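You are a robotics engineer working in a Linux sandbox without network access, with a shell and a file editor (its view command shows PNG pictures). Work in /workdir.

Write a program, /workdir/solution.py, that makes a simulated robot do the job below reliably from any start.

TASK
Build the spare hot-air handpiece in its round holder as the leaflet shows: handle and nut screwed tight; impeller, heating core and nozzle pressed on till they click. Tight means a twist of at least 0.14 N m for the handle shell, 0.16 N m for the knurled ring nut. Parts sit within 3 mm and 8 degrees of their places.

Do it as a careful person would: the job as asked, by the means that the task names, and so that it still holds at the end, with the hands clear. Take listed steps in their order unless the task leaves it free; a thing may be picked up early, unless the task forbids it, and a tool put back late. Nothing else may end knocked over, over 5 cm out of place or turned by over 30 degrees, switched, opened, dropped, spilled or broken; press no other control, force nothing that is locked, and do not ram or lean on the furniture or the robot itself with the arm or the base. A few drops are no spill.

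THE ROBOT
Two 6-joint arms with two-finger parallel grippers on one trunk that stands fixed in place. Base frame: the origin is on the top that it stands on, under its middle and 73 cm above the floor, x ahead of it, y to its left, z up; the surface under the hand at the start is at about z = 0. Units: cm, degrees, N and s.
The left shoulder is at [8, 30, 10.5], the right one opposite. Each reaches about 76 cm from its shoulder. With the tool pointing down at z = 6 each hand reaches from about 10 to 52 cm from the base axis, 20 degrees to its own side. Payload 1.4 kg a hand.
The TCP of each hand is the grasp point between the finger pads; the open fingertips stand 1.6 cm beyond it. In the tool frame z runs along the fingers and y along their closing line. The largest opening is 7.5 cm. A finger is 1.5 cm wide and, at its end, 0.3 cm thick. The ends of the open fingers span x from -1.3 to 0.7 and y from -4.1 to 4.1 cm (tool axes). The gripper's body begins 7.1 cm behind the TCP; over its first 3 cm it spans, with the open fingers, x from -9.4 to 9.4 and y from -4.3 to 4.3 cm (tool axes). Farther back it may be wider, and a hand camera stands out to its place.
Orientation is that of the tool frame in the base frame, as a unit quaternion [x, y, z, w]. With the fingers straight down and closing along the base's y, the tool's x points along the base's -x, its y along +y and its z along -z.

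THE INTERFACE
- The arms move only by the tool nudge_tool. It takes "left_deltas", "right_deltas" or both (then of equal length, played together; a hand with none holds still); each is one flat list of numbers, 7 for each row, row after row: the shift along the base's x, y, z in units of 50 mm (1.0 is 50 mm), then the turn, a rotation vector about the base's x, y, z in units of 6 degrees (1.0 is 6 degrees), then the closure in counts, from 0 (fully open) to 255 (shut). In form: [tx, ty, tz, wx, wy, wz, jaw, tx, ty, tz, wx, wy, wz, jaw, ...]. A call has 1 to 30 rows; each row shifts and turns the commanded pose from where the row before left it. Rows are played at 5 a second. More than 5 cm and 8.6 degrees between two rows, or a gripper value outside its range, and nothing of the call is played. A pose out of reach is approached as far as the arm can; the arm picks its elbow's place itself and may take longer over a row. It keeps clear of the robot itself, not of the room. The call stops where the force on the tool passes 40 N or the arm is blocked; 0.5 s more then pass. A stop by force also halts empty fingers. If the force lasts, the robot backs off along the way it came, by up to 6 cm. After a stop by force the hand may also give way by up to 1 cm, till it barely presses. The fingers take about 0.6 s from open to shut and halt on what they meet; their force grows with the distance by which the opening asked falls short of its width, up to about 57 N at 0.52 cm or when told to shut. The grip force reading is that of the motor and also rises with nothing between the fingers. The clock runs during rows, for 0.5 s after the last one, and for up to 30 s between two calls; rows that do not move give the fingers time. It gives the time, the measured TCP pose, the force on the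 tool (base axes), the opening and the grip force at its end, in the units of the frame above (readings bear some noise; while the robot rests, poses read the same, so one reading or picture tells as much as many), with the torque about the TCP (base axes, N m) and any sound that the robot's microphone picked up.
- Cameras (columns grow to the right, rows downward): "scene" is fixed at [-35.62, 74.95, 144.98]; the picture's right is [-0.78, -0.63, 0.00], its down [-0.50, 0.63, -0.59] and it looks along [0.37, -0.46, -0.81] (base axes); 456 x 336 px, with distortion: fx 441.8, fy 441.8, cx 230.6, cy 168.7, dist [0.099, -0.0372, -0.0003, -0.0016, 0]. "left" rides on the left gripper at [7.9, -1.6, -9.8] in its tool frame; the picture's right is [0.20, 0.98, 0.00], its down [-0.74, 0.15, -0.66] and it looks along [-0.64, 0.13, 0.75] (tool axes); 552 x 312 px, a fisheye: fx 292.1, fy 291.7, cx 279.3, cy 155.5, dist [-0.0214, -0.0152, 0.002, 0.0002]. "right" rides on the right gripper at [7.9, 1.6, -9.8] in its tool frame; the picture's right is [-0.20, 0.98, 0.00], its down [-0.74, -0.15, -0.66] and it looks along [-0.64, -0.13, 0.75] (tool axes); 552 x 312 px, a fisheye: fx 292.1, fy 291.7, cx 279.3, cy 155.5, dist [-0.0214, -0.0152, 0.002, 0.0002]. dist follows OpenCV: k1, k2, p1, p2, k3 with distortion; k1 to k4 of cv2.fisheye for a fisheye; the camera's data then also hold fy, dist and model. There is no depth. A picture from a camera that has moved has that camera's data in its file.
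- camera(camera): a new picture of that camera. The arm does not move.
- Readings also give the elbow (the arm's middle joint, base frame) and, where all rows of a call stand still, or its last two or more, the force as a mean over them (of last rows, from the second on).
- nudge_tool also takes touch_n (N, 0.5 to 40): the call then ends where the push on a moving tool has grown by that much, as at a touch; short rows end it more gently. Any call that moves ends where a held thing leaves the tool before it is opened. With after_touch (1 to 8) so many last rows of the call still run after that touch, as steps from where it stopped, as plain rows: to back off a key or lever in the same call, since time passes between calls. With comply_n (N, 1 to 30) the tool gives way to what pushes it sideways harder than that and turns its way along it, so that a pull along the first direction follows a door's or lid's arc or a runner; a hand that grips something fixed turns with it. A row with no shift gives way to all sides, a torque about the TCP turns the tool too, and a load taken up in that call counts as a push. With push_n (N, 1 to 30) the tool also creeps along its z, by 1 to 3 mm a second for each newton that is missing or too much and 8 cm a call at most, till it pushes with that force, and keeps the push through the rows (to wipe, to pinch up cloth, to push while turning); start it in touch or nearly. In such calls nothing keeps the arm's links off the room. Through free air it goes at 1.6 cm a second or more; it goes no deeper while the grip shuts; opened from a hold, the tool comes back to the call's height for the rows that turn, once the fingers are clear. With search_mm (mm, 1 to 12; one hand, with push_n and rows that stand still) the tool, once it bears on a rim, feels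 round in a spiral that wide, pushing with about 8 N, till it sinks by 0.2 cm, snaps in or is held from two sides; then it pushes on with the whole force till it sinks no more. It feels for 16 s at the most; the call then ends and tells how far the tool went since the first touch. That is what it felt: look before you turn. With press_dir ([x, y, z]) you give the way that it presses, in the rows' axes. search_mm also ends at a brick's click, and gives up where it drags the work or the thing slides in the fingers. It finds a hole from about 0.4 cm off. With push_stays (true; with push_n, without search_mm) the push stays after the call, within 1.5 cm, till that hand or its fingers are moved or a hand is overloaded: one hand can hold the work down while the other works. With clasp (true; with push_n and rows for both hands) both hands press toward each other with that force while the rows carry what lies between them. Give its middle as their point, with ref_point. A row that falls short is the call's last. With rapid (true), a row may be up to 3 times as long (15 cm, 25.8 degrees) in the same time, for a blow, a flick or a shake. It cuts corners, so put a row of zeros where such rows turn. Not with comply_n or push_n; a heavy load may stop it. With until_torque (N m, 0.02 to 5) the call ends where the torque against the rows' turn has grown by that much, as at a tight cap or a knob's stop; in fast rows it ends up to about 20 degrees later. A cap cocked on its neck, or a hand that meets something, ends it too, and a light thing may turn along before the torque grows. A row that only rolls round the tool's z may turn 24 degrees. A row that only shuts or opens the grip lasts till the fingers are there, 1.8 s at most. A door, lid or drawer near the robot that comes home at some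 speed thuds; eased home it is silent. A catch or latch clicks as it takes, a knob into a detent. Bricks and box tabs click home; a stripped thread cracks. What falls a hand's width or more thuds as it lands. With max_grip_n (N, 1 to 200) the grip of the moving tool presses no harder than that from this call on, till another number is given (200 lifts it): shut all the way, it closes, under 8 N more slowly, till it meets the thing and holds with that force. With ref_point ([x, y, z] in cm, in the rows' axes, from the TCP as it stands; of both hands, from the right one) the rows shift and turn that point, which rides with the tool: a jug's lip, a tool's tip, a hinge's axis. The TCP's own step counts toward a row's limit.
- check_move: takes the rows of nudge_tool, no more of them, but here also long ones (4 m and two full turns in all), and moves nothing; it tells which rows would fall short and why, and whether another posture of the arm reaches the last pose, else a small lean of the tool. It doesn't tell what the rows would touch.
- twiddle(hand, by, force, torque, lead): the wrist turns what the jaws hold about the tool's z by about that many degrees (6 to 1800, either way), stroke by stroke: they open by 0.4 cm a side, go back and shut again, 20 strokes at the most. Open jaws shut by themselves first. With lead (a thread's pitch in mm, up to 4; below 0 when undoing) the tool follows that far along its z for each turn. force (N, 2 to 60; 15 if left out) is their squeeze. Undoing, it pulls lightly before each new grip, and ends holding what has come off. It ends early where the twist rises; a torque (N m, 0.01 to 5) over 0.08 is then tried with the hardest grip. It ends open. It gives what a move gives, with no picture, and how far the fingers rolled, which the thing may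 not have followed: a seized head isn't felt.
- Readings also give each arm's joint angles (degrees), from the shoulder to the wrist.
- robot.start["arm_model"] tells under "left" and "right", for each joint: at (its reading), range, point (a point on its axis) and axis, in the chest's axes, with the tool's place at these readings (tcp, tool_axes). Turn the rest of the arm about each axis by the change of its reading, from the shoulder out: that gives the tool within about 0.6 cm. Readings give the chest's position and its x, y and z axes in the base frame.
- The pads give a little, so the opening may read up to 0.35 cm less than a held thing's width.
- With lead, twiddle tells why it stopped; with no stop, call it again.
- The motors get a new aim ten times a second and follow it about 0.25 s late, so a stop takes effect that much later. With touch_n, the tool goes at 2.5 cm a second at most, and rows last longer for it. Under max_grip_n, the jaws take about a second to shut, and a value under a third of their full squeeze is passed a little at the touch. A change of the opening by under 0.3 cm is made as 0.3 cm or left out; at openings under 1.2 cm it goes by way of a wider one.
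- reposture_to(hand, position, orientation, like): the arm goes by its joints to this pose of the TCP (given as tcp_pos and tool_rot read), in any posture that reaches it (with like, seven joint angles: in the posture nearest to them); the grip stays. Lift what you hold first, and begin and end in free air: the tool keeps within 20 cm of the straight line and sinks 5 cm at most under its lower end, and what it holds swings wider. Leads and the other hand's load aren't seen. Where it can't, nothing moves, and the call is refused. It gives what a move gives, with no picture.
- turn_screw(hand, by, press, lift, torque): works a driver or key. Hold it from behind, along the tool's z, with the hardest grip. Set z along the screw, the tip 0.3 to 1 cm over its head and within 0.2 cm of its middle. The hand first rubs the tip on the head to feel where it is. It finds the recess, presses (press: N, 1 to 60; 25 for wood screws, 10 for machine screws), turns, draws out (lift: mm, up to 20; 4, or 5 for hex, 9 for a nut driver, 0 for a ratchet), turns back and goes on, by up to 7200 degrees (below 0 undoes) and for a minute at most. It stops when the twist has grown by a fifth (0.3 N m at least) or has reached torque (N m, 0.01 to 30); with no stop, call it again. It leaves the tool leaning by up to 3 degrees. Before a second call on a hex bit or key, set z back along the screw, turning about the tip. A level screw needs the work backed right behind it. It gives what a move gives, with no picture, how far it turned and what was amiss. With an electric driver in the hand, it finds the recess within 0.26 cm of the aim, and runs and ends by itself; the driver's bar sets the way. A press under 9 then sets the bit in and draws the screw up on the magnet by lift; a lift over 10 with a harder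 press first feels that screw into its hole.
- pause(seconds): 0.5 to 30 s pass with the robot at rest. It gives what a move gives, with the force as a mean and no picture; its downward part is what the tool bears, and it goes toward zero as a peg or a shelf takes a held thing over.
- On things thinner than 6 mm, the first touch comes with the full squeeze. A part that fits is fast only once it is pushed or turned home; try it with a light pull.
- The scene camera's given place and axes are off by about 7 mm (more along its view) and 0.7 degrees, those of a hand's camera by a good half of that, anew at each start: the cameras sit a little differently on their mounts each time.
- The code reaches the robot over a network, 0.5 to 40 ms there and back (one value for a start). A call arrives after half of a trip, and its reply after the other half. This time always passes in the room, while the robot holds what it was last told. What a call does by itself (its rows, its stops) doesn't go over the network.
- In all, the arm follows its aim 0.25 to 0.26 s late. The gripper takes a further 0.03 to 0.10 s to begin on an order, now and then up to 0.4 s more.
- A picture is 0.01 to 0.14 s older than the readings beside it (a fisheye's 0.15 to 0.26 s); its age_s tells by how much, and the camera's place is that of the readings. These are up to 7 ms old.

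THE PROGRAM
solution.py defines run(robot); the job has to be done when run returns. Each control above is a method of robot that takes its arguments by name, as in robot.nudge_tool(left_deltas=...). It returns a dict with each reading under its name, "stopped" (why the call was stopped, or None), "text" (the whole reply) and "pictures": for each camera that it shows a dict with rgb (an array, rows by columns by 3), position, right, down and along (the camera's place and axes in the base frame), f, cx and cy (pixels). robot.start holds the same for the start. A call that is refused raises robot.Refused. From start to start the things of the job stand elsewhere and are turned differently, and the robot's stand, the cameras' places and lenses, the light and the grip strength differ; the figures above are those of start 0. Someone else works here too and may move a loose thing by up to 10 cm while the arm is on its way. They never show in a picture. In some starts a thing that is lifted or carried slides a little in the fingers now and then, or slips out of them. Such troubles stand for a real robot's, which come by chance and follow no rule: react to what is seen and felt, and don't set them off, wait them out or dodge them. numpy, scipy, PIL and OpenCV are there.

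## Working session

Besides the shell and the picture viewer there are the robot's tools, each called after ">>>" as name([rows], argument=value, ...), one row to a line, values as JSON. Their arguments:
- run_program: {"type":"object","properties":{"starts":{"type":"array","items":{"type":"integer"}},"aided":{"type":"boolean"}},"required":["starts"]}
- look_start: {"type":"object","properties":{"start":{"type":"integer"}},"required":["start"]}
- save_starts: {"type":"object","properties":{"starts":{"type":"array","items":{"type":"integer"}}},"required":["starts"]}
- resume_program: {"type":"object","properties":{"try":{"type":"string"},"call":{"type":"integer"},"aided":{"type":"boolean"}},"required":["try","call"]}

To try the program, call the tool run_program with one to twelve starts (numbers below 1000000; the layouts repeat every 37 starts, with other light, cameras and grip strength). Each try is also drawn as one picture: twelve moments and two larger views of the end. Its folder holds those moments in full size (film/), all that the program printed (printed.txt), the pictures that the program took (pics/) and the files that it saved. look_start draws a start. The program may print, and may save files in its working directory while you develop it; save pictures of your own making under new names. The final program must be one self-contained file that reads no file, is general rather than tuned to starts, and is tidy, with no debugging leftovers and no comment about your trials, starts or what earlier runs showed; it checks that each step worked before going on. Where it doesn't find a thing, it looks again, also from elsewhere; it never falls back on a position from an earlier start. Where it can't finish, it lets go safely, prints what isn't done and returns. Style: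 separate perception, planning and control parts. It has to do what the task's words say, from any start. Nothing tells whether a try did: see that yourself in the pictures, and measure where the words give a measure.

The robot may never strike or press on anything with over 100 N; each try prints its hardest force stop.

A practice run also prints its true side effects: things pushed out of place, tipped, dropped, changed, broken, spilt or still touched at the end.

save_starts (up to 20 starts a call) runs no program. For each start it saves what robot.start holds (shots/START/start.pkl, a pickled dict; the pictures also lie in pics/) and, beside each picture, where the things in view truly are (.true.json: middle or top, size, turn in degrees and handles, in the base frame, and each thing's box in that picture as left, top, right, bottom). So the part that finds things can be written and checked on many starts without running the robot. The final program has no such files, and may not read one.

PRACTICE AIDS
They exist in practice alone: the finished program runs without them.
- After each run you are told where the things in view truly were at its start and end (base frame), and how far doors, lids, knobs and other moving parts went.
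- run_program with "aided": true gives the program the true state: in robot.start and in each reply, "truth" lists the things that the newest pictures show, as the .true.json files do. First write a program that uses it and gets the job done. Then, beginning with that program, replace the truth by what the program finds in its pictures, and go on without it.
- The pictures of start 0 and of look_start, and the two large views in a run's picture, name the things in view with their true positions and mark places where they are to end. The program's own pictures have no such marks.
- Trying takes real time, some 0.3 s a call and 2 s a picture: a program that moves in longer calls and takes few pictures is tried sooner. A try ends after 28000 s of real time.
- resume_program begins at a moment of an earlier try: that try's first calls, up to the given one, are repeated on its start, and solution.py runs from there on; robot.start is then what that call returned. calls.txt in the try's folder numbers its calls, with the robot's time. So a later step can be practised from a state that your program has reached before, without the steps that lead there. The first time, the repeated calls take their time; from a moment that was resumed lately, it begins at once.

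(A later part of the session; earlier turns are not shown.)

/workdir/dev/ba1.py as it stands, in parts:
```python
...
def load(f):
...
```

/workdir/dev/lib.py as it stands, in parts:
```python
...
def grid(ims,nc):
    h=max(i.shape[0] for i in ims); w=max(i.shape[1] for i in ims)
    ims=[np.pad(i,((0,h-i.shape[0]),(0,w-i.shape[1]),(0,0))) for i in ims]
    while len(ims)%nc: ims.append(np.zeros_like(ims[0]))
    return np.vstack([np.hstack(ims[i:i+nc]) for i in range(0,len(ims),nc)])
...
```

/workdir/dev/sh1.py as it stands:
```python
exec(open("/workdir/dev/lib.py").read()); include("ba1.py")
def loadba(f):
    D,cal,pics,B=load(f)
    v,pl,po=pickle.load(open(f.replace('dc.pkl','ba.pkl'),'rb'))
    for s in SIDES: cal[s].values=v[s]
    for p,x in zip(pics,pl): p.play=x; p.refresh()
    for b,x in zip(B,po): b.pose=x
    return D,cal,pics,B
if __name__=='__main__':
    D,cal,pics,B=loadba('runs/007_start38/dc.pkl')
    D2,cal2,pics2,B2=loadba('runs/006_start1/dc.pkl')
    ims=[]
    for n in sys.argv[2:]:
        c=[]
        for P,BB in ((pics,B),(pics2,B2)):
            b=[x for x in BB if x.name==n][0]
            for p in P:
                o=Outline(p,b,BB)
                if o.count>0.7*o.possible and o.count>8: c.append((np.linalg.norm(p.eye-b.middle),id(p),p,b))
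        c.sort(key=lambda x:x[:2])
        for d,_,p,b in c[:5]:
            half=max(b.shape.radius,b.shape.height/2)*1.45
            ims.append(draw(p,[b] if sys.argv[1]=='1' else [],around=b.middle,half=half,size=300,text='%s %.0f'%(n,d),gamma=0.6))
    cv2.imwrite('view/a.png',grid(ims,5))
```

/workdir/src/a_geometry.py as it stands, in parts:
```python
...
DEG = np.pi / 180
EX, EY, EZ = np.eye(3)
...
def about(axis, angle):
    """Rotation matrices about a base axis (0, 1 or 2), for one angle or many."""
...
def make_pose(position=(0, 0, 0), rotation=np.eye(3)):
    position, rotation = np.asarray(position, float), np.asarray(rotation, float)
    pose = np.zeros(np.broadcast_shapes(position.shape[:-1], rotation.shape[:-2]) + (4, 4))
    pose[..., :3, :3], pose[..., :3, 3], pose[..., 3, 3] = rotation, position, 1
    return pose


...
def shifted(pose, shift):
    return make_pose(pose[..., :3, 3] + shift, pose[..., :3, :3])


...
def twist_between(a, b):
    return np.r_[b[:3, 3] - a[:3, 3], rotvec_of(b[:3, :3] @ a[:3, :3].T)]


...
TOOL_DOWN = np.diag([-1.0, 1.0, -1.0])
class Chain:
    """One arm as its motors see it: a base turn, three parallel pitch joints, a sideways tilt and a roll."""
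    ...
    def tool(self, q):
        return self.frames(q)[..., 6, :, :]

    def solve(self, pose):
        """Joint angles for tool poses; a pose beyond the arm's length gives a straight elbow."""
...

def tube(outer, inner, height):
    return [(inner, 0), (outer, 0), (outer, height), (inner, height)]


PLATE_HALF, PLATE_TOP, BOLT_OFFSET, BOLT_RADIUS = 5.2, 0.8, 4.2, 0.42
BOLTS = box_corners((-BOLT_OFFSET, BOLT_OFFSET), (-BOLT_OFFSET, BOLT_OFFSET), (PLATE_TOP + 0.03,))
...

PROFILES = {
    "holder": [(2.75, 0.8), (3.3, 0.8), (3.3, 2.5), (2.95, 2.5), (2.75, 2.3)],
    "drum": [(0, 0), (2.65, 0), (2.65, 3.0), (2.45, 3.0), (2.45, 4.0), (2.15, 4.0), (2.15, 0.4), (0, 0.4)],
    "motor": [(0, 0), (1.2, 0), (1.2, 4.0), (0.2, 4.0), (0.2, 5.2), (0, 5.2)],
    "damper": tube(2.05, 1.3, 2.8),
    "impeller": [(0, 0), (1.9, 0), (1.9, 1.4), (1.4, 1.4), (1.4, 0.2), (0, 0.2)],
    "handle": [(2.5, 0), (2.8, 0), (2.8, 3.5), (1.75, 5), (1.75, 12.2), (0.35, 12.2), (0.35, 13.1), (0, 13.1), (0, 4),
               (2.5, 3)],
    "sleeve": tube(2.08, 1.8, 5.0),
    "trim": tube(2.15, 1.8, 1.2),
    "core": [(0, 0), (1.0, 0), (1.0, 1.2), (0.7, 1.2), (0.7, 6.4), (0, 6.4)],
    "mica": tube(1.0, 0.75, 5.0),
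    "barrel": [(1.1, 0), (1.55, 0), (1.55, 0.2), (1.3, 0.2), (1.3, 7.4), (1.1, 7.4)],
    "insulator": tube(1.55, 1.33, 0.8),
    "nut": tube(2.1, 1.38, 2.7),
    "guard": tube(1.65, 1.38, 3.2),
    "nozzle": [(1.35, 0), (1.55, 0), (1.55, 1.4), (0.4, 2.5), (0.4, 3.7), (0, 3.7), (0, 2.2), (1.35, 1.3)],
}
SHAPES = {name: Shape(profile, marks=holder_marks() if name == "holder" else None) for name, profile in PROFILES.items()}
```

View /workdir/view/a.png

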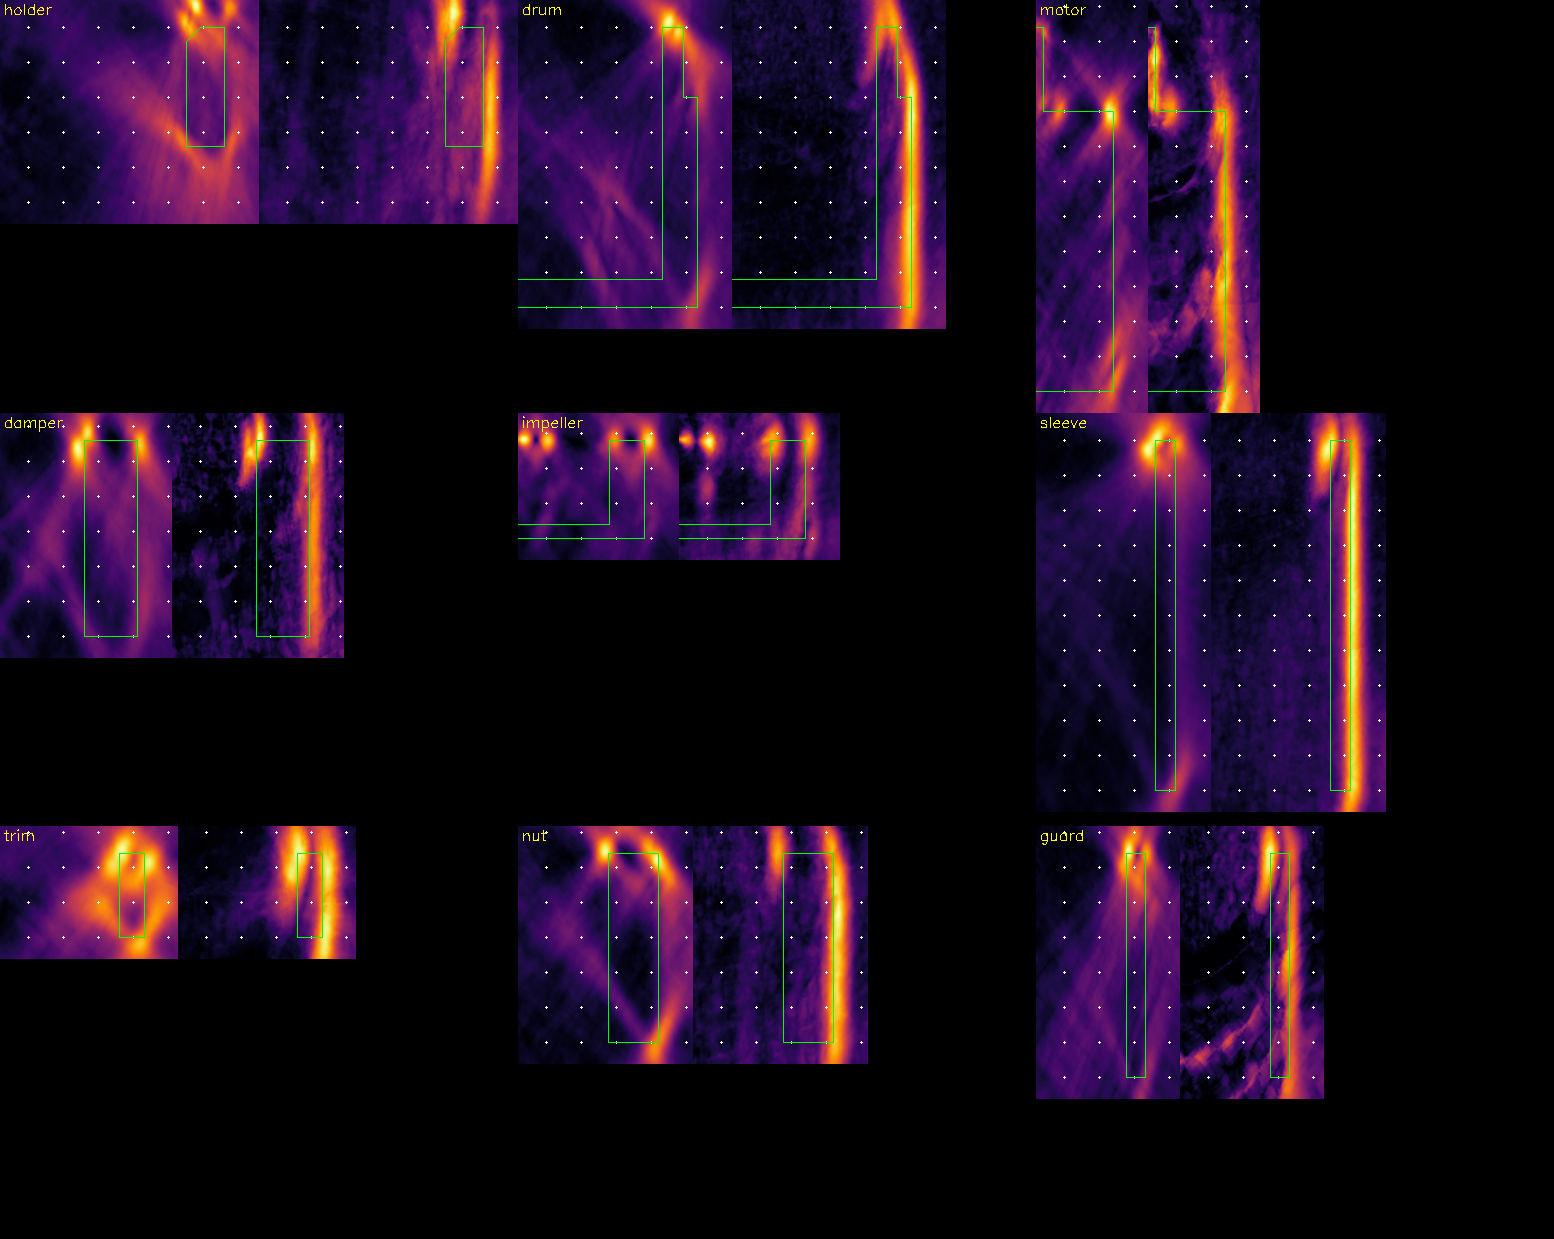

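```bash
cd /workdir; python3 dev/sh2.py view/b.png 60 6 handle core mica barrel insulator nozzle
```

```text
handle (2.67,0.00:1.8) (1.62,12.20:1.1) (2.12,4.65:0.9) (0.10,13.25:0.8) (2.85,3.33:0.8) (1.32,-0.07:0.8) (0.47,13.13:0.8) (0.40,-0.15:0.8)
   side 0.0:2.82 1.0:2.82 2.0:2.85 2.9:2.85 3.9:2.57 4.9:1.70 5.9:1.70 6.8:1.70 7.8:1.70 8.8:1.70 9.8:1.70 10.7:1.72 11.7:1.65 12.7:0.17
core (0.55,6.45:1.8) (1.02,0.03:1.5) (0.10,6.30:1.3) (0.95,1.00:1.3) (0.17,5.60:1.1) (0.20,4.60:1.1) (0.25,2.93:1.1) (0.17,5.28:1.1)
   side 0.0:1.05 0.5:1.02 1.0:0.67 1.5:0.70 2.0:0.70 2.5:0.70 3.0:0.70 3.5:0.70 4.0:0.70 4.5:0.70 5.0:0.70 5.5:0.72 6.0:0.70
mica (0.72,4.95:2.4) (1.00,4.98:1.8) (1.02,0.13:1.5)
   side 0.0:0.97 0.4:1.00 0.8:1.00 1.2:1.00 1.6:1.00 2.0:1.00 2.4:1.00 2.8:1.00 3.2:1.00 3.6:0.97 4.0:1.00 4.4:1.00 4.8:1.02
barrel (1.05,7.45:3.0) (1.27,7.35:1.9) (1.65,0.15:1.4) (1.30,0.43:1.1)
   side 0.0:1.60 0.6:1.27 1.2:1.25 1.7:1.27 2.3:1.27 2.9:1.27 3.5:1.27 4.0:1.27 4.6:1.30 5.2:1.30 5.8:1.30 6.3:1.27 6.9:1.27 7.5:1.05
insulator (1.32,0.75:2.3) (1.62,0.80:2.3) (1.52,-0.02:2.1) (1.25,0.33:2.0) (1.67,0.23:2.0)
   side 0.0:1.62 0.1:1.65 0.2:1.65 0.3:1.67 0.4:1.67 0.5:1.67 0.6:1.35 0.7:1.35 0.8:1.35 0.9:1.35
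nozzle (1.45,0.03:1.9) (0.40,3.70:1.1) (1.55,1.30:1.1) (0.32,3.83:1.1) (0.90,-0.12:1.0) (0.72,-0.22:1.0) (0.87,-0.25:1.0) (0.10,3.93:0.9)
   side 0.0:1.52 0.3:1.55 0.6:1.55 0.9:1.55 1.2:1.52 1.5:1.52 1.8:1.47 2.1:0.10 2.4:0.30 2.7:0.30 3.0:0.35 3.3:0.40 3.6:0.37
```

View /workdir/view/b.png

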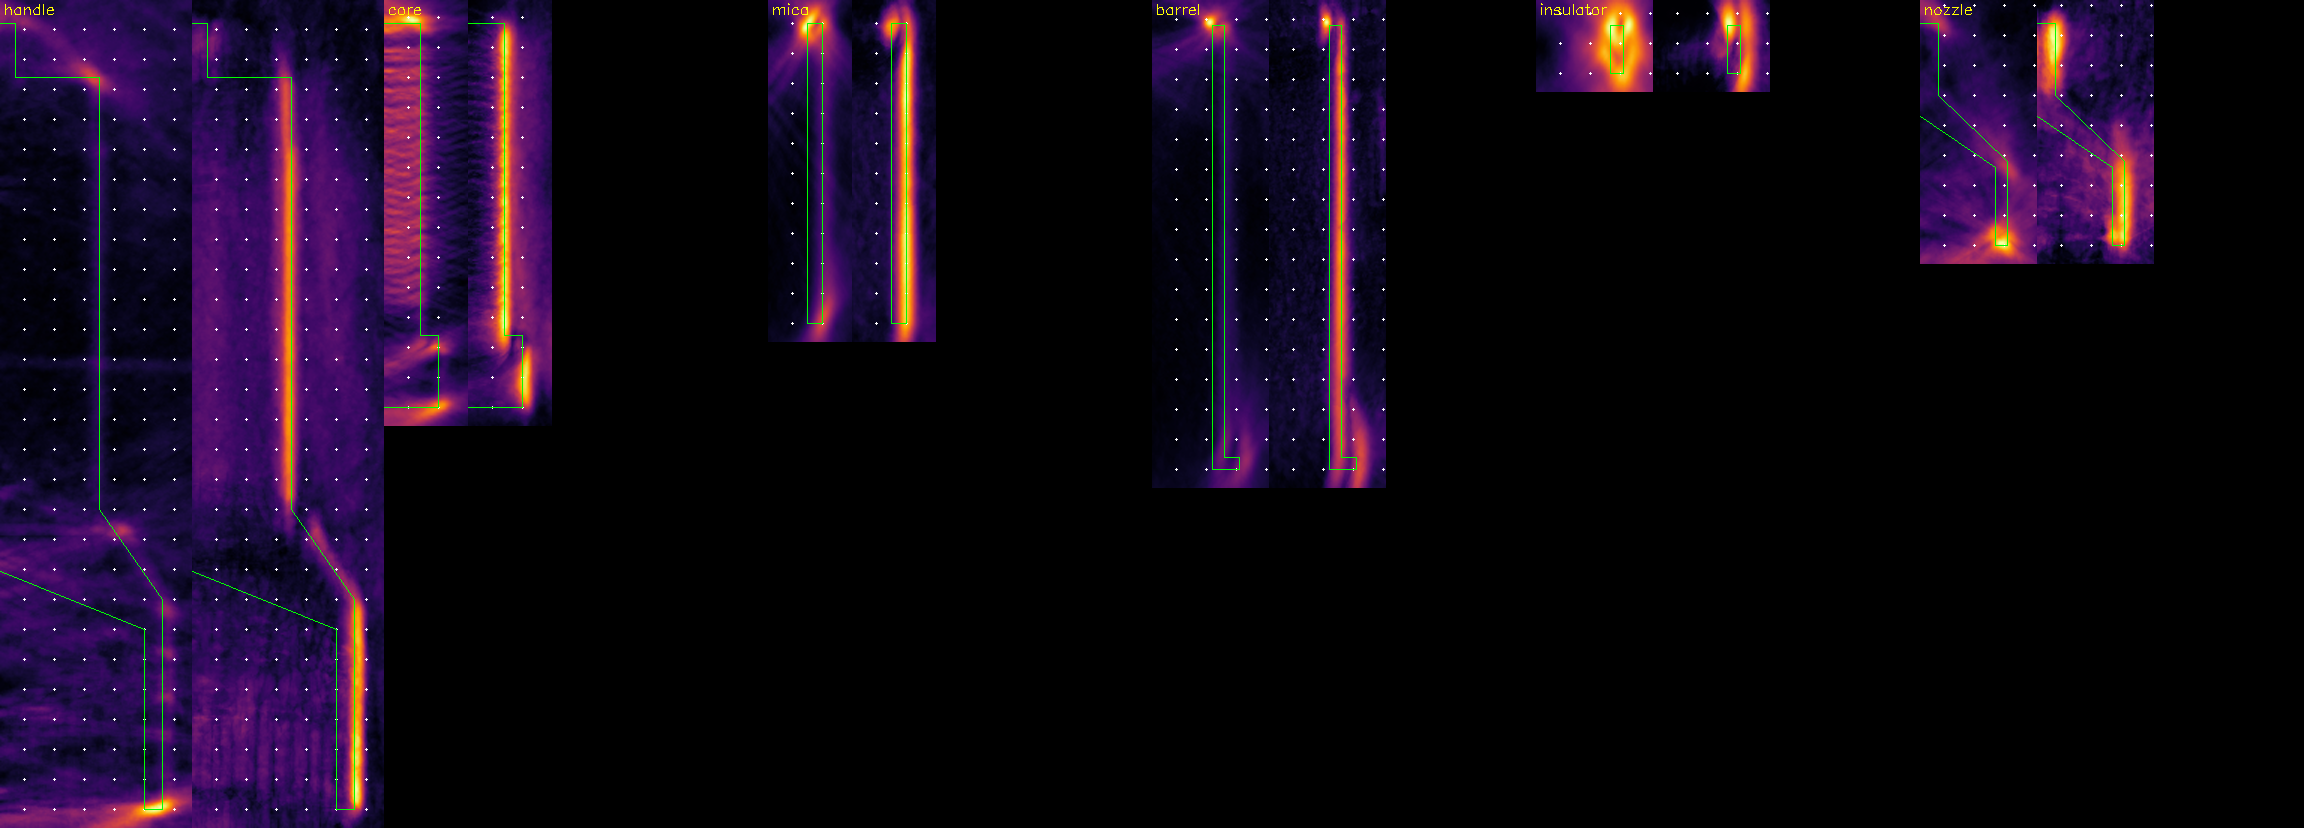

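```bash
cd /workdir; python3 - <<'EOF'
s=open('src/a_geometry.py').read()
a=s.index('def tube(outer'); b=s.index('PLATE_HALF, PLATE_TOP')
s=s[:a]+'''def tube(outer, inner, height, chamfer=0.12):
    return [(inner + chamfer, 0), (outer, 0), (outer, height), (inner + chamfer, height), (inner, height - chamfer),
            (inner, chamfer)]


'''+s[b:]
a=s.index('PROFILES = {'); b=s.index('SHAPES = {')
s=s[:a]+'''PROFILES = {
    "holder": [(2.7, 0.8), (3.38, 0.8), (3.38, 2.8), (2.9, 2.8), (2.7, 2.58)],
    "drum": [(0, 0), (2.64, 0), (2.64, 3.15), (2.44, 3.15), (2.44, 3.88), (2.36, 4.0), (2.24, 4.0), (2.2, 0.6),
             (1.55, 0.6), (1.55, 1.6), (1.35, 1.6), (1.22, 1.45), (1.22, 0.6), (0, 0.6)],
    "motor": [(0, 0), (1.19, 0), (1.19, 3.96), (0.42, 4.0), (0.2, 4.05), (0.19, 5.2), (0, 5.2)],
    "damper": tube(2.1, 1.22, 2.8, 0.15),
    "impeller": [(0.2, 0), (1.95, 0), (1.95, 1.4), (1.47, 1.4), (1.47, 0.2), (0.5, 0.2), (0.5, 1.4), (0.2, 1.4)],
    "handle": [(2.55, 0), (2.82, 0), (2.83, 3.4), (2.1, 4.65), (1.7, 4.65), (1.7, 11.2), (1.63, 11.3), (1.63, 12.2),
               (0.3, 12.2), (0.3, 13.1), (0, 13.1), (0, 4), (2.5, 3)],
    "sleeve": tube(2.11, 1.72, 5.0),
    "trim": tube(2.2, 1.72, 1.2),
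    "core": [(0.35, 0), (1.01, 0), (1.01, 1.0), (0.7, 1.0), (0.7, 6.3), (0.58, 6.4), (0, 6.4), (0, 1), (0.35, 1)],
    "mica": [(0.74, 0), (1.0, 0), (1.0, 5.0), (0.74, 5.0)],
    "barrel": [(1.06, 0), (1.62, 0), (1.62, 0.2), (1.28, 0.2), (1.28, 7.37), (1.06, 7.4)],
    "insulator": [(1.32, 0), (1.62, 0), (1.62, 0.8), (1.32, 0.8)],
    "nut": [(1.7, 0), (2.13, 0), (2.14, 2.42), (1.92, 2.7), (1.32, 2.7), (1.32, 2.2), (1.7, 2.2)],
    "guard": tube(1.68, 1.32, 3.2, 0.1),
    "nozzle": [(1.35, 0), (1.55, 0), (1.55, 1.35), (0.38, 2.6), (0.38, 3.7), (0, 3.7), (0, 2.2), (1.35, 1.2)],
}
'''+s[b:]
open('src/a_geometry.py','w').write(s)
EOF
python3 dev/ba1.py; python3 dev/sh2.py view/a.png 45 5 holder drum motor damper impeller sleeve trim nut guard core mica barrel insulator nozzle | grep -v side
cat > dev/e2.py <<'EOF'

import pickle
def run(robot):
    st=robot.start; rng=np.random.default_rng(0); log=[]
    side='left'; ch=Chain(st['arm_model'][side],np.array([0,0,10.5]))
    rd=lambda r:make_pose(r[side+'_tcp_pos'],Rotation.from_quat(r[side+'_tool_rot']).as_matrix())
    cmd=rd(st)
    def go(T,n=1,z=0):
        nonlocal cmd
        t=twist_between(cmd,T)/n
        r=robot.nudge_tool(**{side+'_deltas':[float(x) for x in np.r_[t[:3]/5,t[3:]/6/DEG,0]]*n+[0.0]*7*z}); cmd=T
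        log.append((ch.solve(T),ch.solve(rd(r)),r[side+'_contact_force'],r[side+'_wrist_torque'],r['t'],r['stopped'])); return r
    for T0 in (make_pose((35,15,16),about(2,-0.4)@about(1,-0.5)@TOOL_DOWN),make_pose((33,25,10),TOOL_DOWN)):
        r=go(T0,8); print(r['text'])
        q=ch.solve(T0)
        for k in range(3): go(T0)
        for step,n in ((0.1,12),(-0.1,24),(0.1,24),(-0.4,6),(0.4,6),(-1,4),(1,4)):
            for k in range(n):
                q=q+step*DEG*np.array([1,1,1,2,2,2]); go(ch.tool(q))
    pickle.dump(log,open('d.pkl','wb'))
EOF
cat src/a_geometry.py dev/e2.py > solution.py
```

```text
4.996114730834961
left [ 0.05  0.46  0.19  2.75 -0.42 -2.75] [ 1.3   0.13 -0.18] [ 0.29 -0.82] [-0.15 -0.1   0.4 ] [-0.17  0.2  -0.11]
  play [0.74 0.65 0.42] [0.14 0.12 0.15]
right [ 0.88  0.2   0.46 -0.83 -2.51 -0.21] [-0.11  0.07 -0.12] [-0.01 -0.95] [-0.54 -0.47  0.15] [-0.01 -0.37  0.03]
  play [0.26 0.63 0.44] [0.11 0.09 0.11]
[33.01  3.99 -0.01] 0.000141402797559243
5.884334564208984
left [-0.1   0.66  0.49  2.24 -0.29 -2.7 ] [ 1.27  0.03 -0.14] [ 0.06 -0.98] [-0.57  0.32  0.44] [-0.12 -0.06 -0.06]
  play [0.88 0.71 0.47] [0.13 0.15 0.13]
right [ 0.84  0.37  0.07 -0.71 -2.61 -0.21] [-0.15  0.09 -0.13] [-0.11 -0.9 ] [-0.52  0.    0.16] [ 0.2  -0.2   0.16]
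  play [0.88 0.81 0.6 ] [0.14 0.13 0.13]
[33.01  3.98 -0.01] 0.006987675409104507
holder (2.87,2.80:1.5) (2.72,2.58:1.4) (3.37,2.78:1.2) (2.67,0.88:1.1) (3.40,0.85:1.1) (3.15,2.40:1.1) (2.92,0.55:1.0) (3.12,0.45:1.0)
drum (2.25,4.03:2.4) (2.37,3.90:2.2) (2.70,3.23:1.5) (2.62,0.03:1.4) (1.32,1.63:1.1) (1.60,1.43:1.1) (1.40,1.33:1.0) (1.17,0.60:1.0)
motor (1.17,3.93:1.9) (0.42,4.00:1.4) (1.20,0.10:1.4) (0.20,5.13:1.2) (1.20,0.65:1.2) (0.17,4.10:1.2) (1.45,0.98:1.0) (0.10,4.33:0.9)
damper (1.22,2.65:2.5) (1.35,2.90:2.3) (2.12,2.73:2.2) (2.22,1.00:1.2) (2.17,0.45:1.2) (2.22,1.48:1.0) (2.25,1.38:1.0) (0.92,1.23:1.0)
impeller (0.17,1.40:3.0) (1.97,1.38:2.9) (0.52,1.40:2.8) (1.47,1.40:2.4)
sleeve (1.70,4.88:2.2) (1.85,5.05:2.2) (2.12,4.93:1.8) (2.12,0.10:1.3)
trim (1.85,1.23:2.1) (2.22,1.08:2.0) (1.70,1.03:1.9) (2.10,-0.12:1.7) (2.27,0.23:1.7) (1.52,0.45:1.6)
nut (2.07,2.50:2.0) (1.32,2.65:2.0) (2.05,-0.17:1.5) (1.62,3.00:1.3) (1.72,2.20:1.0) (2.55,1.18:0.9) (2.62,1.73:0.9) (0.80,1.45:0.8)
guard (1.42,3.23:2.4) (1.67,3.18:1.9) (1.55,2.85:1.7) (1.80,2.45:1.2) (1.60,-0.30:1.2) (1.67,-0.02:1.1) (1.70,1.90:0.9) (1.12,2.25:0.8)
core (0.52,6.43:1.8) (1.00,-0.02:1.5) (0.95,0.98:1.3) (0.17,5.58:1.1) (0.22,2.90:1.1) (0.70,1.00:1.1) (0.62,3.70:1.1) (0.65,2.78:1.1)
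mica (0.72,4.95:2.4) (1.00,4.98:1.9) (1.02,0.13:1.5)
barrel (1.05,7.43:3.1) (1.27,7.33:1.9) (1.65,0.10:1.3) (1.30,0.38:1.1)
insulator (1.65,0.78:2.3) (1.35,0.70:2.3) (1.55,-0.05:2.1) (1.25,0.30:2.0) (1.70,0.25:1.9)
nozzle (1.47,0.03:1.9) (1.60,1.23:1.0) (0.35,3.75:1.0) (0.67,-0.25:0.9) (0.10,3.98:0.9) (0.20,-0.20:0.8) (2.02,0.83:0.7) (1.97,0.70:0.7)
```

>>> run_program(starts=[1,3], aided=true)

```text
start 1: the program ran to its end; ended at 125 s after 168 calls; force stops 0; side effects: none; picture: runs/010_start1/film.png
truly, at the start (base frame, cm): blower drum middle [22.8, -4.5, 2.0], turned -167.0 degrees; blower motor middle [20.3, 18.9, 2.6], turned 133.0 degrees; yellow damper ring middle [35.9, 35.8, 1.4], turned -161.0 degrees; blue grip sleeve middle [39.1, 26.5, 2.5], turned 19.0 degrees; red trim ring middle [46.1, 10.6, 0.6], turned -169.0 degrees; mica sleeve middle [28.7, 11.5, 2.5], turned 84.0 degrees; steel barrel middle [34.4, -15.0, 3.7], turned -25.0 degrees; orange insulating ring middle [34.9, -7.2, 0.4], turned -152.0 degrees; perforated heat guard middle [12.8, -12.2, 1.6], turned 102.0 degrees; white impeller middle [40.9, -7.0, 0.7], turned -80.0 degrees; handle shell middle [20.6, 8.2, 2.3], turned -29.0 degrees; ceramic heating core middle [40.9, 13.0, 0.9], turned 89.0 degrees; knurled ring nut middle [42.1, -16.1, 1.4], turned 54.0 degrees; brass nozzle middle [20.9, -18.0, 1.1], turned 23.0 degrees; scrap tray middle [26.5, -36.5, 0.9], turned -90.0 degrees; leaflet middle [49.4, -47.0, 13.3], turned -90.0 degrees
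truly, at the end (base frame, cm): blower drum middle [22.8, -4.5, 2.0], turned -167.0 degrees; blower motor middle [20.3, 18.9, 2.6], turned 133.0 degrees; yellow damper ring middle [35.9, 35.8, 1.4], turned -161.0 degrees; blue grip sleeve middle [39.1, 26.5, 2.5], turned 19.0 degrees; red trim ring middle [46.1, 10.6, 0.6], turned -169.0 degrees; mica sleeve middle [28.7, 11.5, 2.5], turned 84.0 degrees; steel barrel middle [34.4, -15.0, 3.7], turned -25.0 degrees; orange insulating ring middle [34.9, -7.2, 0.4], turned -152.0 degrees; perforated heat guard middle [12.8, -12.2, 1.6], turned 102.0 degrees; white impeller middle [40.9, -7.0, 0.7], turned -80.0 degrees; handle shell middle [20.6, 8.2, 2.3], turned -29.0 degrees; ceramic heating core middle [40.9, 13.0, 0.9], turned 89.0 degrees; knurled ring nut middle [42.1, -16.1, 1.4], turned 54.0 degrees; brass nozzle middle [20.9, -18.0, 1.1], turned 23.0 degrees; scrap tray middle [26.5, -36.5, 0.9], turned -90.0 degrees; leaflet middle [49.4, -47.0, 13.3], turned -90.0 degrees
t: 2.1
left_tcp_pos: [35.0, 14.88, 16.06]
left_tool_rot: [0.192, 0.951, -0.048, 0.237]
left_contact_force: [0.6, 0.5, -0.1]
left_wrist_torque: [-0.03, 0.04, -0.04]
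left_finger_gap: 7.5
left_grasp_force: 0.0
left_joint angles: [28.1, -3.8, 0.0, 101.8, 54.1, 92.4, 4.7]
left_elbow: [6.22, 29.89, 36.78]
right_tcp_pos: [39.68, -29.65, 12.29]
right_tool_rot: [0.0, 1.0, 0.003, -0.012]
right_contact_force: [-1.0, 0.0, 0.6]
right_wrist_torque: [-0.01, 0.0, -0.03]
right_finger_gap: 7.5
right_grasp_force: 0.0
right_joint angles: [0.4, 25.9, 0.0, 73.5, 82.0, 89.7, 0.4]
right_elbow: [19.49, -29.89, 34.31]
left joints allow a turn about the tool's z of: [130.0, -120.0]
chest position: [-0.01, 0.0, 10.51]
chest axes: [[1.0, 0.0, 0.0], [0.0, 1.0, 0.0], [0.0, 0.0, 1.0]]
t: 64.5
left_tcp_pos: [32.91, 25.0, 9.95]
left_tool_rot: [0.004, 1.0, 0.002, 0.002]
left_contact_force: [-2.0, -0.8, -0.7]
left_wrist_torque: [0.02, -0.03, -0.01]
left_finger_gap: 7.5
left_grasp_force: 0.1
left_joint angles: [9.3, 9.9, 0.0, 99.6, 70.3, 90.3, 8.9]
left_elbow: [12.41, 28.9, 36.49]
right_tcp_pos: [39.68, -29.67, 12.29]
right_tool_rot: [0.0, 1.0, 0.003, -0.012]
right_contact_force: [-0.3, 1.2, -0.1]
right_wrist_torque: [-0.01, -0.01, -0.02]
right_finger_gap: 7.5
right_grasp_force: 0.1
right_joint angles: [0.4, 25.9, 0.0, 73.5, 82.0, 89.7, 0.4]
right_elbow: [19.49, -29.89, 34.31]
left joints allow a turn about the tool's z of: [130.0, -110.0]
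chest position: [-0.01, 0.0, 10.51]
chest axes: [[1.0, 0.0, 0.0], [0.0, 1.0, 0.0], [0.0, 0.0, 1.0]]

start 3: the program ran to its end; ended at 125 s after 168 calls; force stops 0; side effects: none; picture: runs/010_start3/film.png
truly, at the start (base frame, cm): blower drum middle [32.8, 39.2, 2.0], turned 34.0 degrees; blower motor middle [31.3, 23.6, 2.6], turned -134.0 degrees; yellow damper ring middle [24.1, 12.4, 1.4], turned 128.0 degrees; blue grip sleeve middle [40.5, 20.4, 2.5], turned 6.0 degrees; red trim ring middle [16.0, 28.4, 0.6], turned 155.0 degrees; mica sleeve middle [23.4, -17.3, 2.5], turned -113.0 degrees; steel barrel middle [23.8, -0.8, 3.7], turned -62.0 degrees; orange insulating ring middle [35.6, -4.6, 0.4], turned 98.0 degrees; perforated heat guard middle [22.4, 21.1, 1.6], turned -135.0 degrees; white impeller middle [38.5, 48.4, 0.7], turned 85.0 degrees; handle shell middle [17.8, 38.9, 2.3], turned -152.0 degrees; ceramic heating core middle [34.5, 1.9, 0.9], turned 1.0 degrees; knurled ring nut middle [38.3, 6.7, 1.4], turned -84.0 degrees; brass nozzle middle [13.6, -7.4, 1.1], turned 123.0 degrees; leaflet middle [49.4, -37.0, 13.3], turned -90.0 degrees; scrap tray middle [26.5, -26.5, 0.9], turned -90.0 degrees
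truly, at the end (base frame, cm): blower drum middle [32.8, 39.2, 2.0], turned 34.0 degrees; blower motor middle [31.3, 23.6, 2.6], turned -134.0 degrees; yellow damper ring middle [24.1, 12.4, 1.4], turned 128.0 degrees; blue grip sleeve middle [40.5, 20.4, 2.5], turned 6.0 degrees; red trim ring middle [16.0, 28.4, 0.6], turned 155.0 degrees; mica sleeve middle [23.4, -17.3, 2.5], turned -113.0 degrees; steel barrel middle [23.8, -0.8, 3.7], turned -62.0 degrees; orange insulating ring middle [35.6, -4.6, 0.4], turned 98.0 degrees; perforated heat guard middle [22.4, 21.1, 1.6], turned -135.0 degrees; white impeller middle [38.5, 48.4, 0.7], turned 85.0 degrees; handle shell middle [17.8, 38.9, 2.3], turned -152.0 degrees; ceramic heating core middle [34.5, 1.9, 0.9], turned 1.0 degrees; knurled ring nut middle [38.3, 6.7, 1.4], turned -84.0 degrees; brass nozzle middle [13.6, -7.4, 1.1], turned 123.0 degrees; leaflet middle [49.4, -37.0, 13.3], turned -90.0 degrees; scrap tray middle [26.5, -26.5, 0.9], turned -90.0 degrees
t: 2.1
left_tcp_pos: [34.92, 15.04, 15.95]
left_tool_rot: [0.192, 0.951, -0.051, 0.237]
left_contact_force: [0.8, 0.3, 0.6]
left_wrist_torque: [0.0, 0.05, -0.04]
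left_finger_gap: 7.51
left_grasp_force: 0.1
left_joint angles: [27.8, -4.3, 0.0, 102.6, 53.7, 92.1, 4.5]
left_elbow: [5.99, 30.02, 36.79]
right_tcp_pos: [39.63, -29.63, 12.29]
right_tool_rot: [0.0, 1.0, 0.002, -0.013]
right_contact_force: [-0.3, 0.4, 0.2]
right_wrist_torque: [0.0, -0.01, -0.01]
right_finger_gap: 7.51
right_grasp_force: 0.1
right_joint angles: [0.4, 25.8, 0.0, 73.6, 82.1, 89.8, 0.4]
right_elbow: [19.49, -29.89, 34.3]
left joints allow a turn about the tool's z of: [130.0, -120.0]
chest position: [-0.01, -0.0, 10.51]
chest axes: [[1.0, 0.0, 0.0], [0.0, 1.0, 0.0], [0.0, 0.0, 1.0]]
t: 64.6
left_tcp_pos: [33.06, 25.11, 10.09]
left_tool_rot: [0.005, 1.0, 0.001, 0.004]
left_contact_force: [-1.3, 0.3, -0.1]
left_wrist_torque: [0.02, -0.04, 0.0]
left_finger_gap: 7.51
left_grasp_force: 0.1
left_joint angles: [9.0, 10.0, 0.0, 99.2, 70.5, 90.1, 8.4]
left_elbow: [12.5, 29.0, 36.52]
right_tcp_pos: [39.64, -29.64, 12.29]
right_tool_rot: [0.0, 1.0, 0.002, -0.012]
right_contact_force: [1.3, -0.3, -0.5]
right_wrist_torque: [-0.02, 0.02, 0.02]
right_finger_gap: 7.51
right_grasp_force: 0.0
right_joint angles: [0.4, 25.8, 0.0, 73.6, 82.1, 89.8, 0.4]
right_elbow: [19.49, -29.89, 34.3]
left joints allow a turn about the tool's z of: [130.0, -110.0]
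chest position: [-0.01, -0.0, 10.51]
chest axes: [[1.0, 0.0, 0.0], [0.0, 1.0, 0.0], [0.0, 0.0, 1.0]]
```

```bash
cd /workdir; cat >> dev/lib.py <<'EOF'
def plot(series,w=500,h=220,title='',x=None):
    im=np.full((h,w,3),255,'u1'); S=[np.asarray(s,float) for s in series]
    lo=min(np.nanmin(s) for s in S); hi=max(np.nanmax(s) for s in S)+1e-9
    cols=[(0,0,220),(0,150,0),(220,0,0),(0,150,200),(150,0,150),(100,100,100)]
    Y=lambda v:h-10-(v-lo)/(hi-lo)*(h-30)
    cv2.line(im,(0,int(Y(0))),(w,int(Y(0))),(200,200,200))
    for s,c in zip(S,cols*3):
        xx=np.arange(len(s)) if x is None else np.asarray(x)
        P=np.c_[5+(xx-xx.min())/(np.ptp(xx)+1e-9)*(w-10),Y(s)]
        cv2.polylines(im,[(P*16).astype('i4')],False,c,1,cv2.LINE_AA,4)
    cv2.putText(im,'%s [%.2f, %.2f]'%(title,lo,hi),(3,13),0,0.45,(0,0,0),1); return im
EOF
cat > dev/t.py <<'EOF'
exec(open('/workdir/dev/lib.py').read())
ims=[]
L=[pickle.load(open(f'runs/010_start{k}/d.pkl','rb')) for k in (1,3)]
for j in range(6):
    c=np.array([l[0][j] for l in L[0]])/DEG
    d=np.sign(np.diff(c,prepend=c[0]))*0.1
    ims.append(plot([np.array([l[1][j]-l[0][j] for l in LL])/DEG for LL in L]+[d],w=700,title='q%d read-cmd'%(j+1)))
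cv2.imwrite('view/a.png',grid(ims,2))
print(L[0][5])
EOF
python3 dev/t.py
```

```text
(array([-0.48, -0.08,  0.23, -0.64,  0.05,  0.08]), array([-0.49, -0.07,  0.22, -0.63,  0.05,  0.08]), [-0.8, 1.0, -0.8], [-0.01, -0.01, -0.04], 5.7, None)
```

View /workdir/view/a.png

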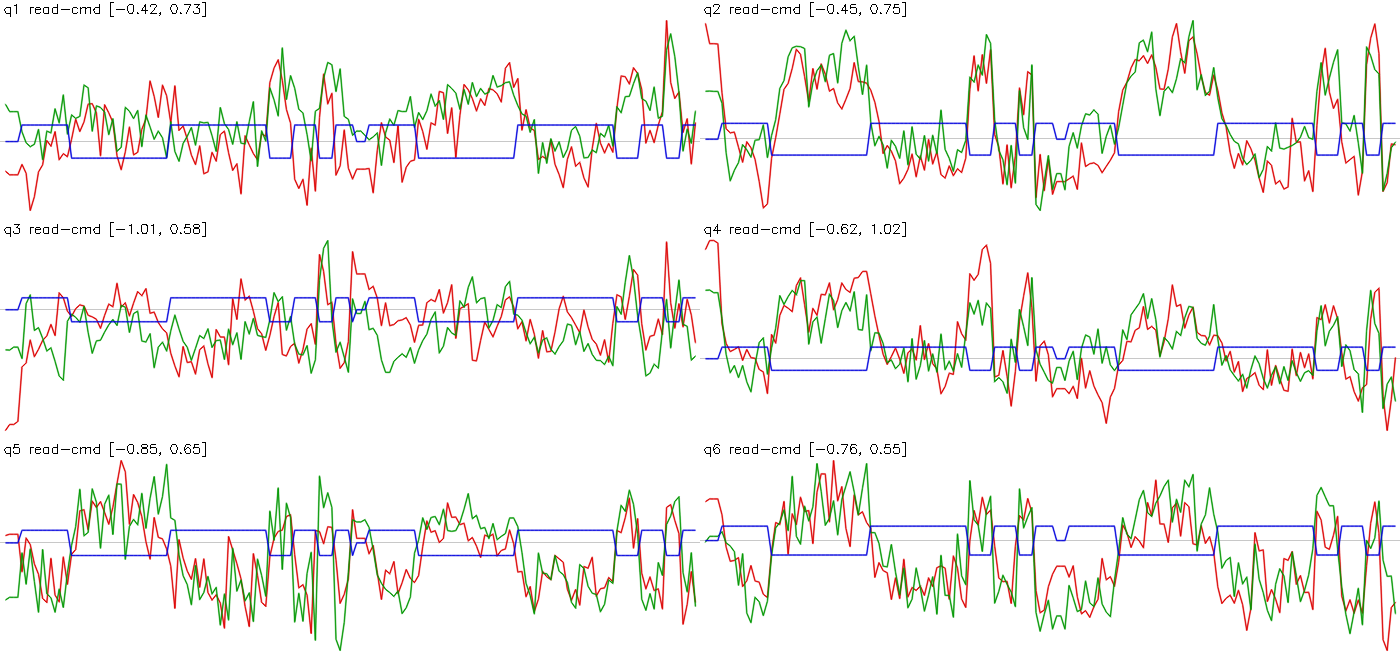

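```bash
cd /workdir; cat > dev/t.py <<'EOF'
exec(open('/workdir/dev/lib.py').read())
ims=[]
st=pickle.load(open('shots/1/start.pkl','rb')); ch=Chain(st['arm_model']['left'],np.array([0,0,10.5]))
L=[pickle.load(open(f'runs/010_start{k}/d.pkl','rb')) for k in (1,3)]
E=[np.array([twist_between(ch.tool(l[0]),ch.tool(l[1])) for l in LL])*np.r_[[10]*3,[1/DEG]*3] for LL in L]
C=np.array([twist_between(ch.tool(a[0]),ch.tool(b[0])) for a,b in zip(L[0][:1]+L[0],L[0])])*np.r_[[10]*3,[1/DEG]*3]
for j in range(6):
    ims.append(plot([e[:,j] for e in E]+[np.clip(C[:,j],-1,1)*.5],w=700,title='xyzabc'[j]+' read-cmd'))
for j in range(3): ims.append(plot([[l[2][j] for l in LL] for LL in L],w=700,title='F'+'xyz'[j]))
ims.append(plot([[l[3][2] for l in LL] for LL in L],w=700,title='Tz'))
cv2.imwrite('view/a.png',grid(ims,2))
print(E[0].std(0),E[1].std(0)); print(E[0][:8],E[0][84:92]); print(C[10],C[100])
EOF
python3 dev/t.py
```

```text
[1.11 1.68 2.04 0.37 0.57 0.43] [1.14 1.47 1.99 0.39 0.52 0.43]
[[ 0.   -1.2   0.6   0.24  0.61  0.09]
 [-0.6  -1.    0.9   0.24  0.61  0.09]
 [-0.6  -1.    0.9   0.24  0.61  0.09]
 [-0.6  -1.    0.8   0.24  0.61  0.09]
 [-0.01 -1.79  0.76 -0.2   0.23 -0.09]
 [ 0.58 -1.37  2.   -0.07 -0.24 -0.21]
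 [-0.41 -2.36  1.13 -0.02 -0.15 -0.55]
 [ 0.01 -2.55  1.86 -0.2  -0.19 -0.53]] [[-0.9   0.   -0.5   0.23 -0.23 -0.46]
 [-0.4  -0.5  -0.1  -0.   -0.23 -0.34]
 [-0.4  -0.5  -0.1  -0.   -0.23 -0.34]
 [-0.4  -0.5  -0.1  -0.   -0.23 -0.34]
 [ 0.32 -0.89  0.27 -0.15 -0.36 -0.41]
 [-0.16 -1.39  0.13 -0.07 -0.27 -0.48]
 [ 0.86 -0.77  0.78 -0.33 -0.52 -0.44]
 [ 0.49 -0.46  0.62 -0.48 -0.08 -0.38]]
[-0.54  1.39 -1.29  0.26  0.3   0.37] [ 1.15 -1.05  0.54 -0.27 -0.36 -0.28]
```

View /workdir/view/a.png

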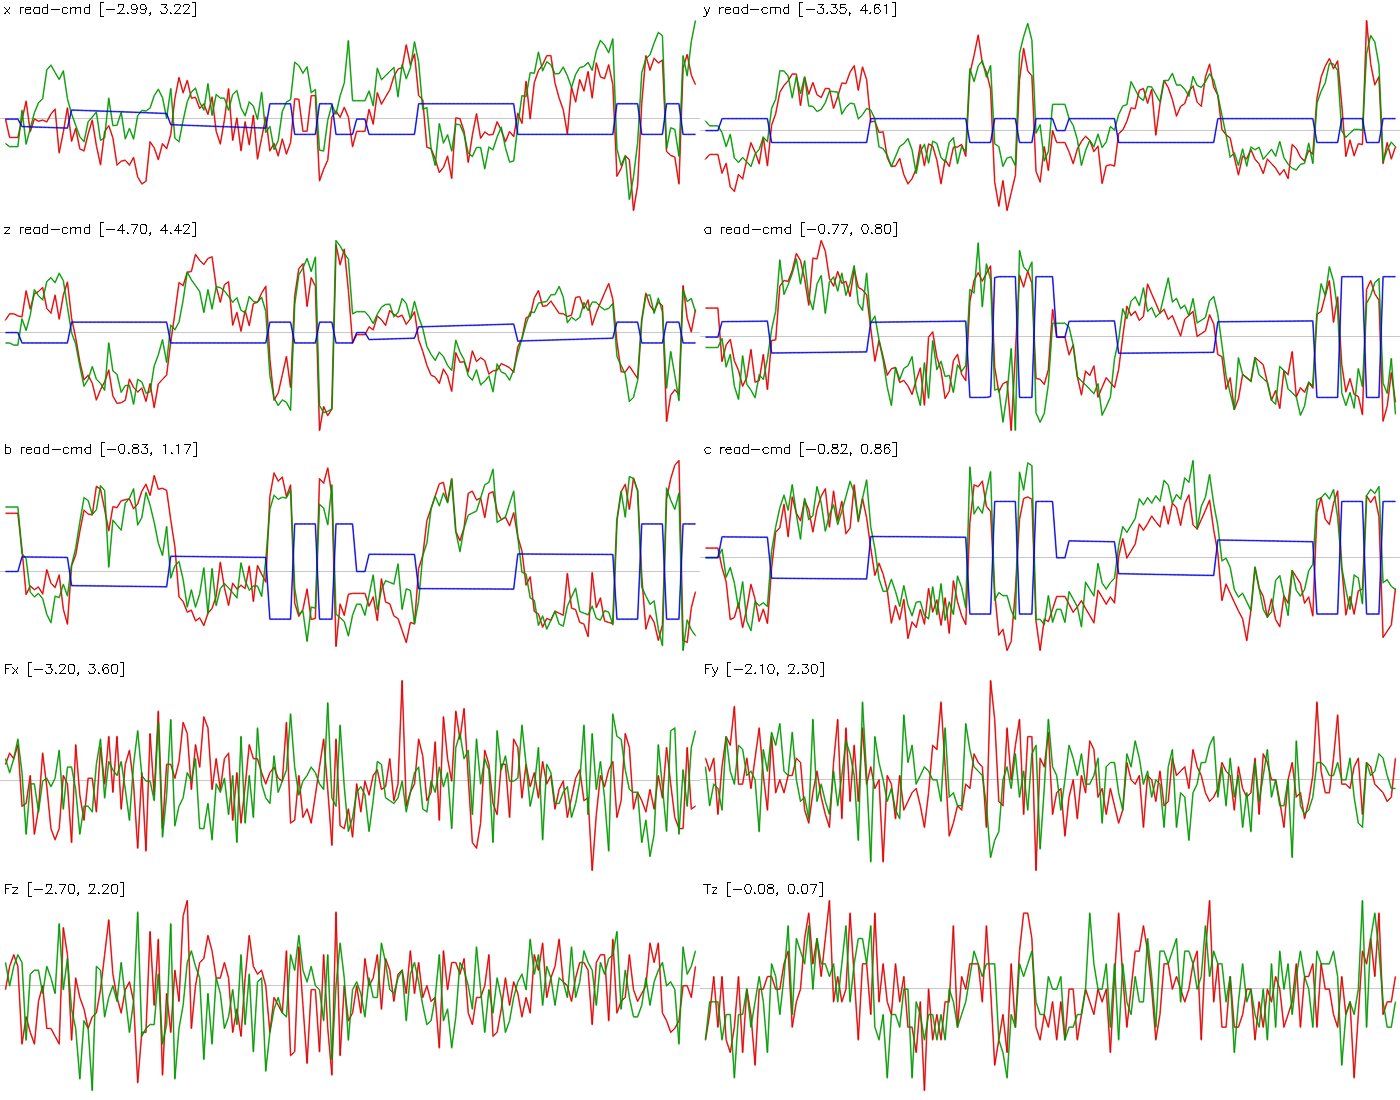

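```bash
cd /workdir; cat > dev/e2.py <<'EOF'

import pickle
def run(robot):
    st=robot.start; rng=np.random.default_rng(0); log=[]
    side='left'; ch=Chain(st['arm_model'][side],np.array([0,0,10.5]))
    rd=lambda r:make_pose(r[side+'_tcp_pos'],Rotation.from_quat(r[side+'_tool_rot']).as_matrix())
    cmd=rd(st)
    def go(T,n=1,z=0,pic=True):
        nonlocal cmd
        t=twist_between(cmd,T)/n
        r=robot.nudge_tool(**{side+'_deltas':[float(x) for x in np.r_[t[:3]/5,t[3:]/6/DEG,0]]*n+[0.0]*7*z}); cmd=T
        if pic:
            c=robot.camera(camera=side)
            log.append(dict(side=side,cmd=ch.solve(T),q=ch.solve(rd(r)),ja=r[side+'_joint angles'],pic=c['pictures'][side],truth=c['truth'],gap=7.5))
    T0=make_pose((33,6,11),about(2,-0.6)@about(1,0.1)@TOOL_DOWN)
    go(shifted(T0,5*EZ),10,pic=False); go(T0,4,2)
    q0=ch.solve(T0)
    q=q0.copy()
    for k in range(14):
        q=q+0.1*DEG*np.array([1,-1,1,2,2,2]); go(ch.tool(q),1,2)
    for k in range(36):
        go(ch.tool(q0+rng.uniform(-1,1,6)*DEG*np.array([2,2,2,4,4,4])),2,2)
    pickle.dump(log,open('d.pkl','wb'))
EOF
cat src/a_geometry.py dev/e2.py > solution.py
```

```text
(no output)
```

>>> run_program(starts=[1], aided=true)

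```text
start 1: the program ran to its end; ended at 67 s after 103 calls; force stops 0; side effects: none; picture: runs/011_start1/film.png
truly, at the start (base frame, cm): blower drum middle [22.8, -4.5, 2.0], turned -167.0 degrees; blower motor middle [20.3, 18.9, 2.6], turned 133.0 degrees; yellow damper ring middle [35.9, 35.8, 1.4], turned -161.0 degrees; blue grip sleeve middle [39.1, 26.5, 2.5], turned 19.0 degrees; red trim ring middle [46.1, 10.6, 0.6], turned -169.0 degrees; mica sleeve middle [28.7, 11.5, 2.5], turned 84.0 degrees; steel barrel middle [34.4, -15.0, 3.7], turned -25.0 degrees; orange insulating ring middle [34.9, -7.2, 0.4], turned -152.0 degrees; perforated heat guard middle [12.8, -12.2, 1.6], turned 102.0 degrees; white impeller middle [40.9, -7.0, 0.7], turned -80.0 degrees; handle shell middle [20.6, 8.2, 2.3], turned -29.0 degrees; ceramic heating core middle [40.9, 13.0, 0.9], turned 89.0 degrees; knurled ring nut middle [42.1, -16.1, 1.4], turned 54.0 degrees; brass nozzle middle [20.9, -18.0, 1.1], turned 23.0 degrees; scrap tray middle [26.5, -36.5, 0.9], turned -90.0 degrees; leaflet middle [49.4, -47.0, 13.3], turned -90.0 degrees
truly, at the end (base frame, cm): blower drum middle [22.8, -4.5, 2.0], turned -167.0 degrees; blower motor middle [20.3, 18.9, 2.6], turned 133.0 degrees; yellow damper ring middle [35.9, 35.8, 1.4], turned -161.0 degrees; blue grip sleeve middle [39.1, 26.5, 2.5], turned 19.0 degrees; red trim ring middle [46.1, 10.6, 0.6], turned -169.0 degrees; mica sleeve middle [28.7, 11.5, 2.5], turned 84.0 degrees; steel barrel middle [34.4, -15.0, 3.7], turned -25.0 degrees; orange insulating ring middle [34.9, -7.2, 0.4], turned -152.0 degrees; perforated heat guard middle [12.8, -12.2, 1.6], turned 102.0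 degrees; white impeller middle [40.9, -7.0, 0.7], turned -80.0 degrees; handle shell middle [20.6, 8.2, 2.3], turned -29.0 degrees; ceramic heating core middle [40.9, 13.0, 0.9], turned 89.0 degrees; knurled ring nut middle [42.1, -16.1, 1.4], turned 54.0 degrees; brass nozzle middle [20.9, -18.0, 1.1], turned 23.0 degrees; scrap tray middle [26.5, -36.5, 0.9], turned -90.0 degrees; leaflet middle [49.4, -47.0, 13.3], turned -90.0 degrees
```

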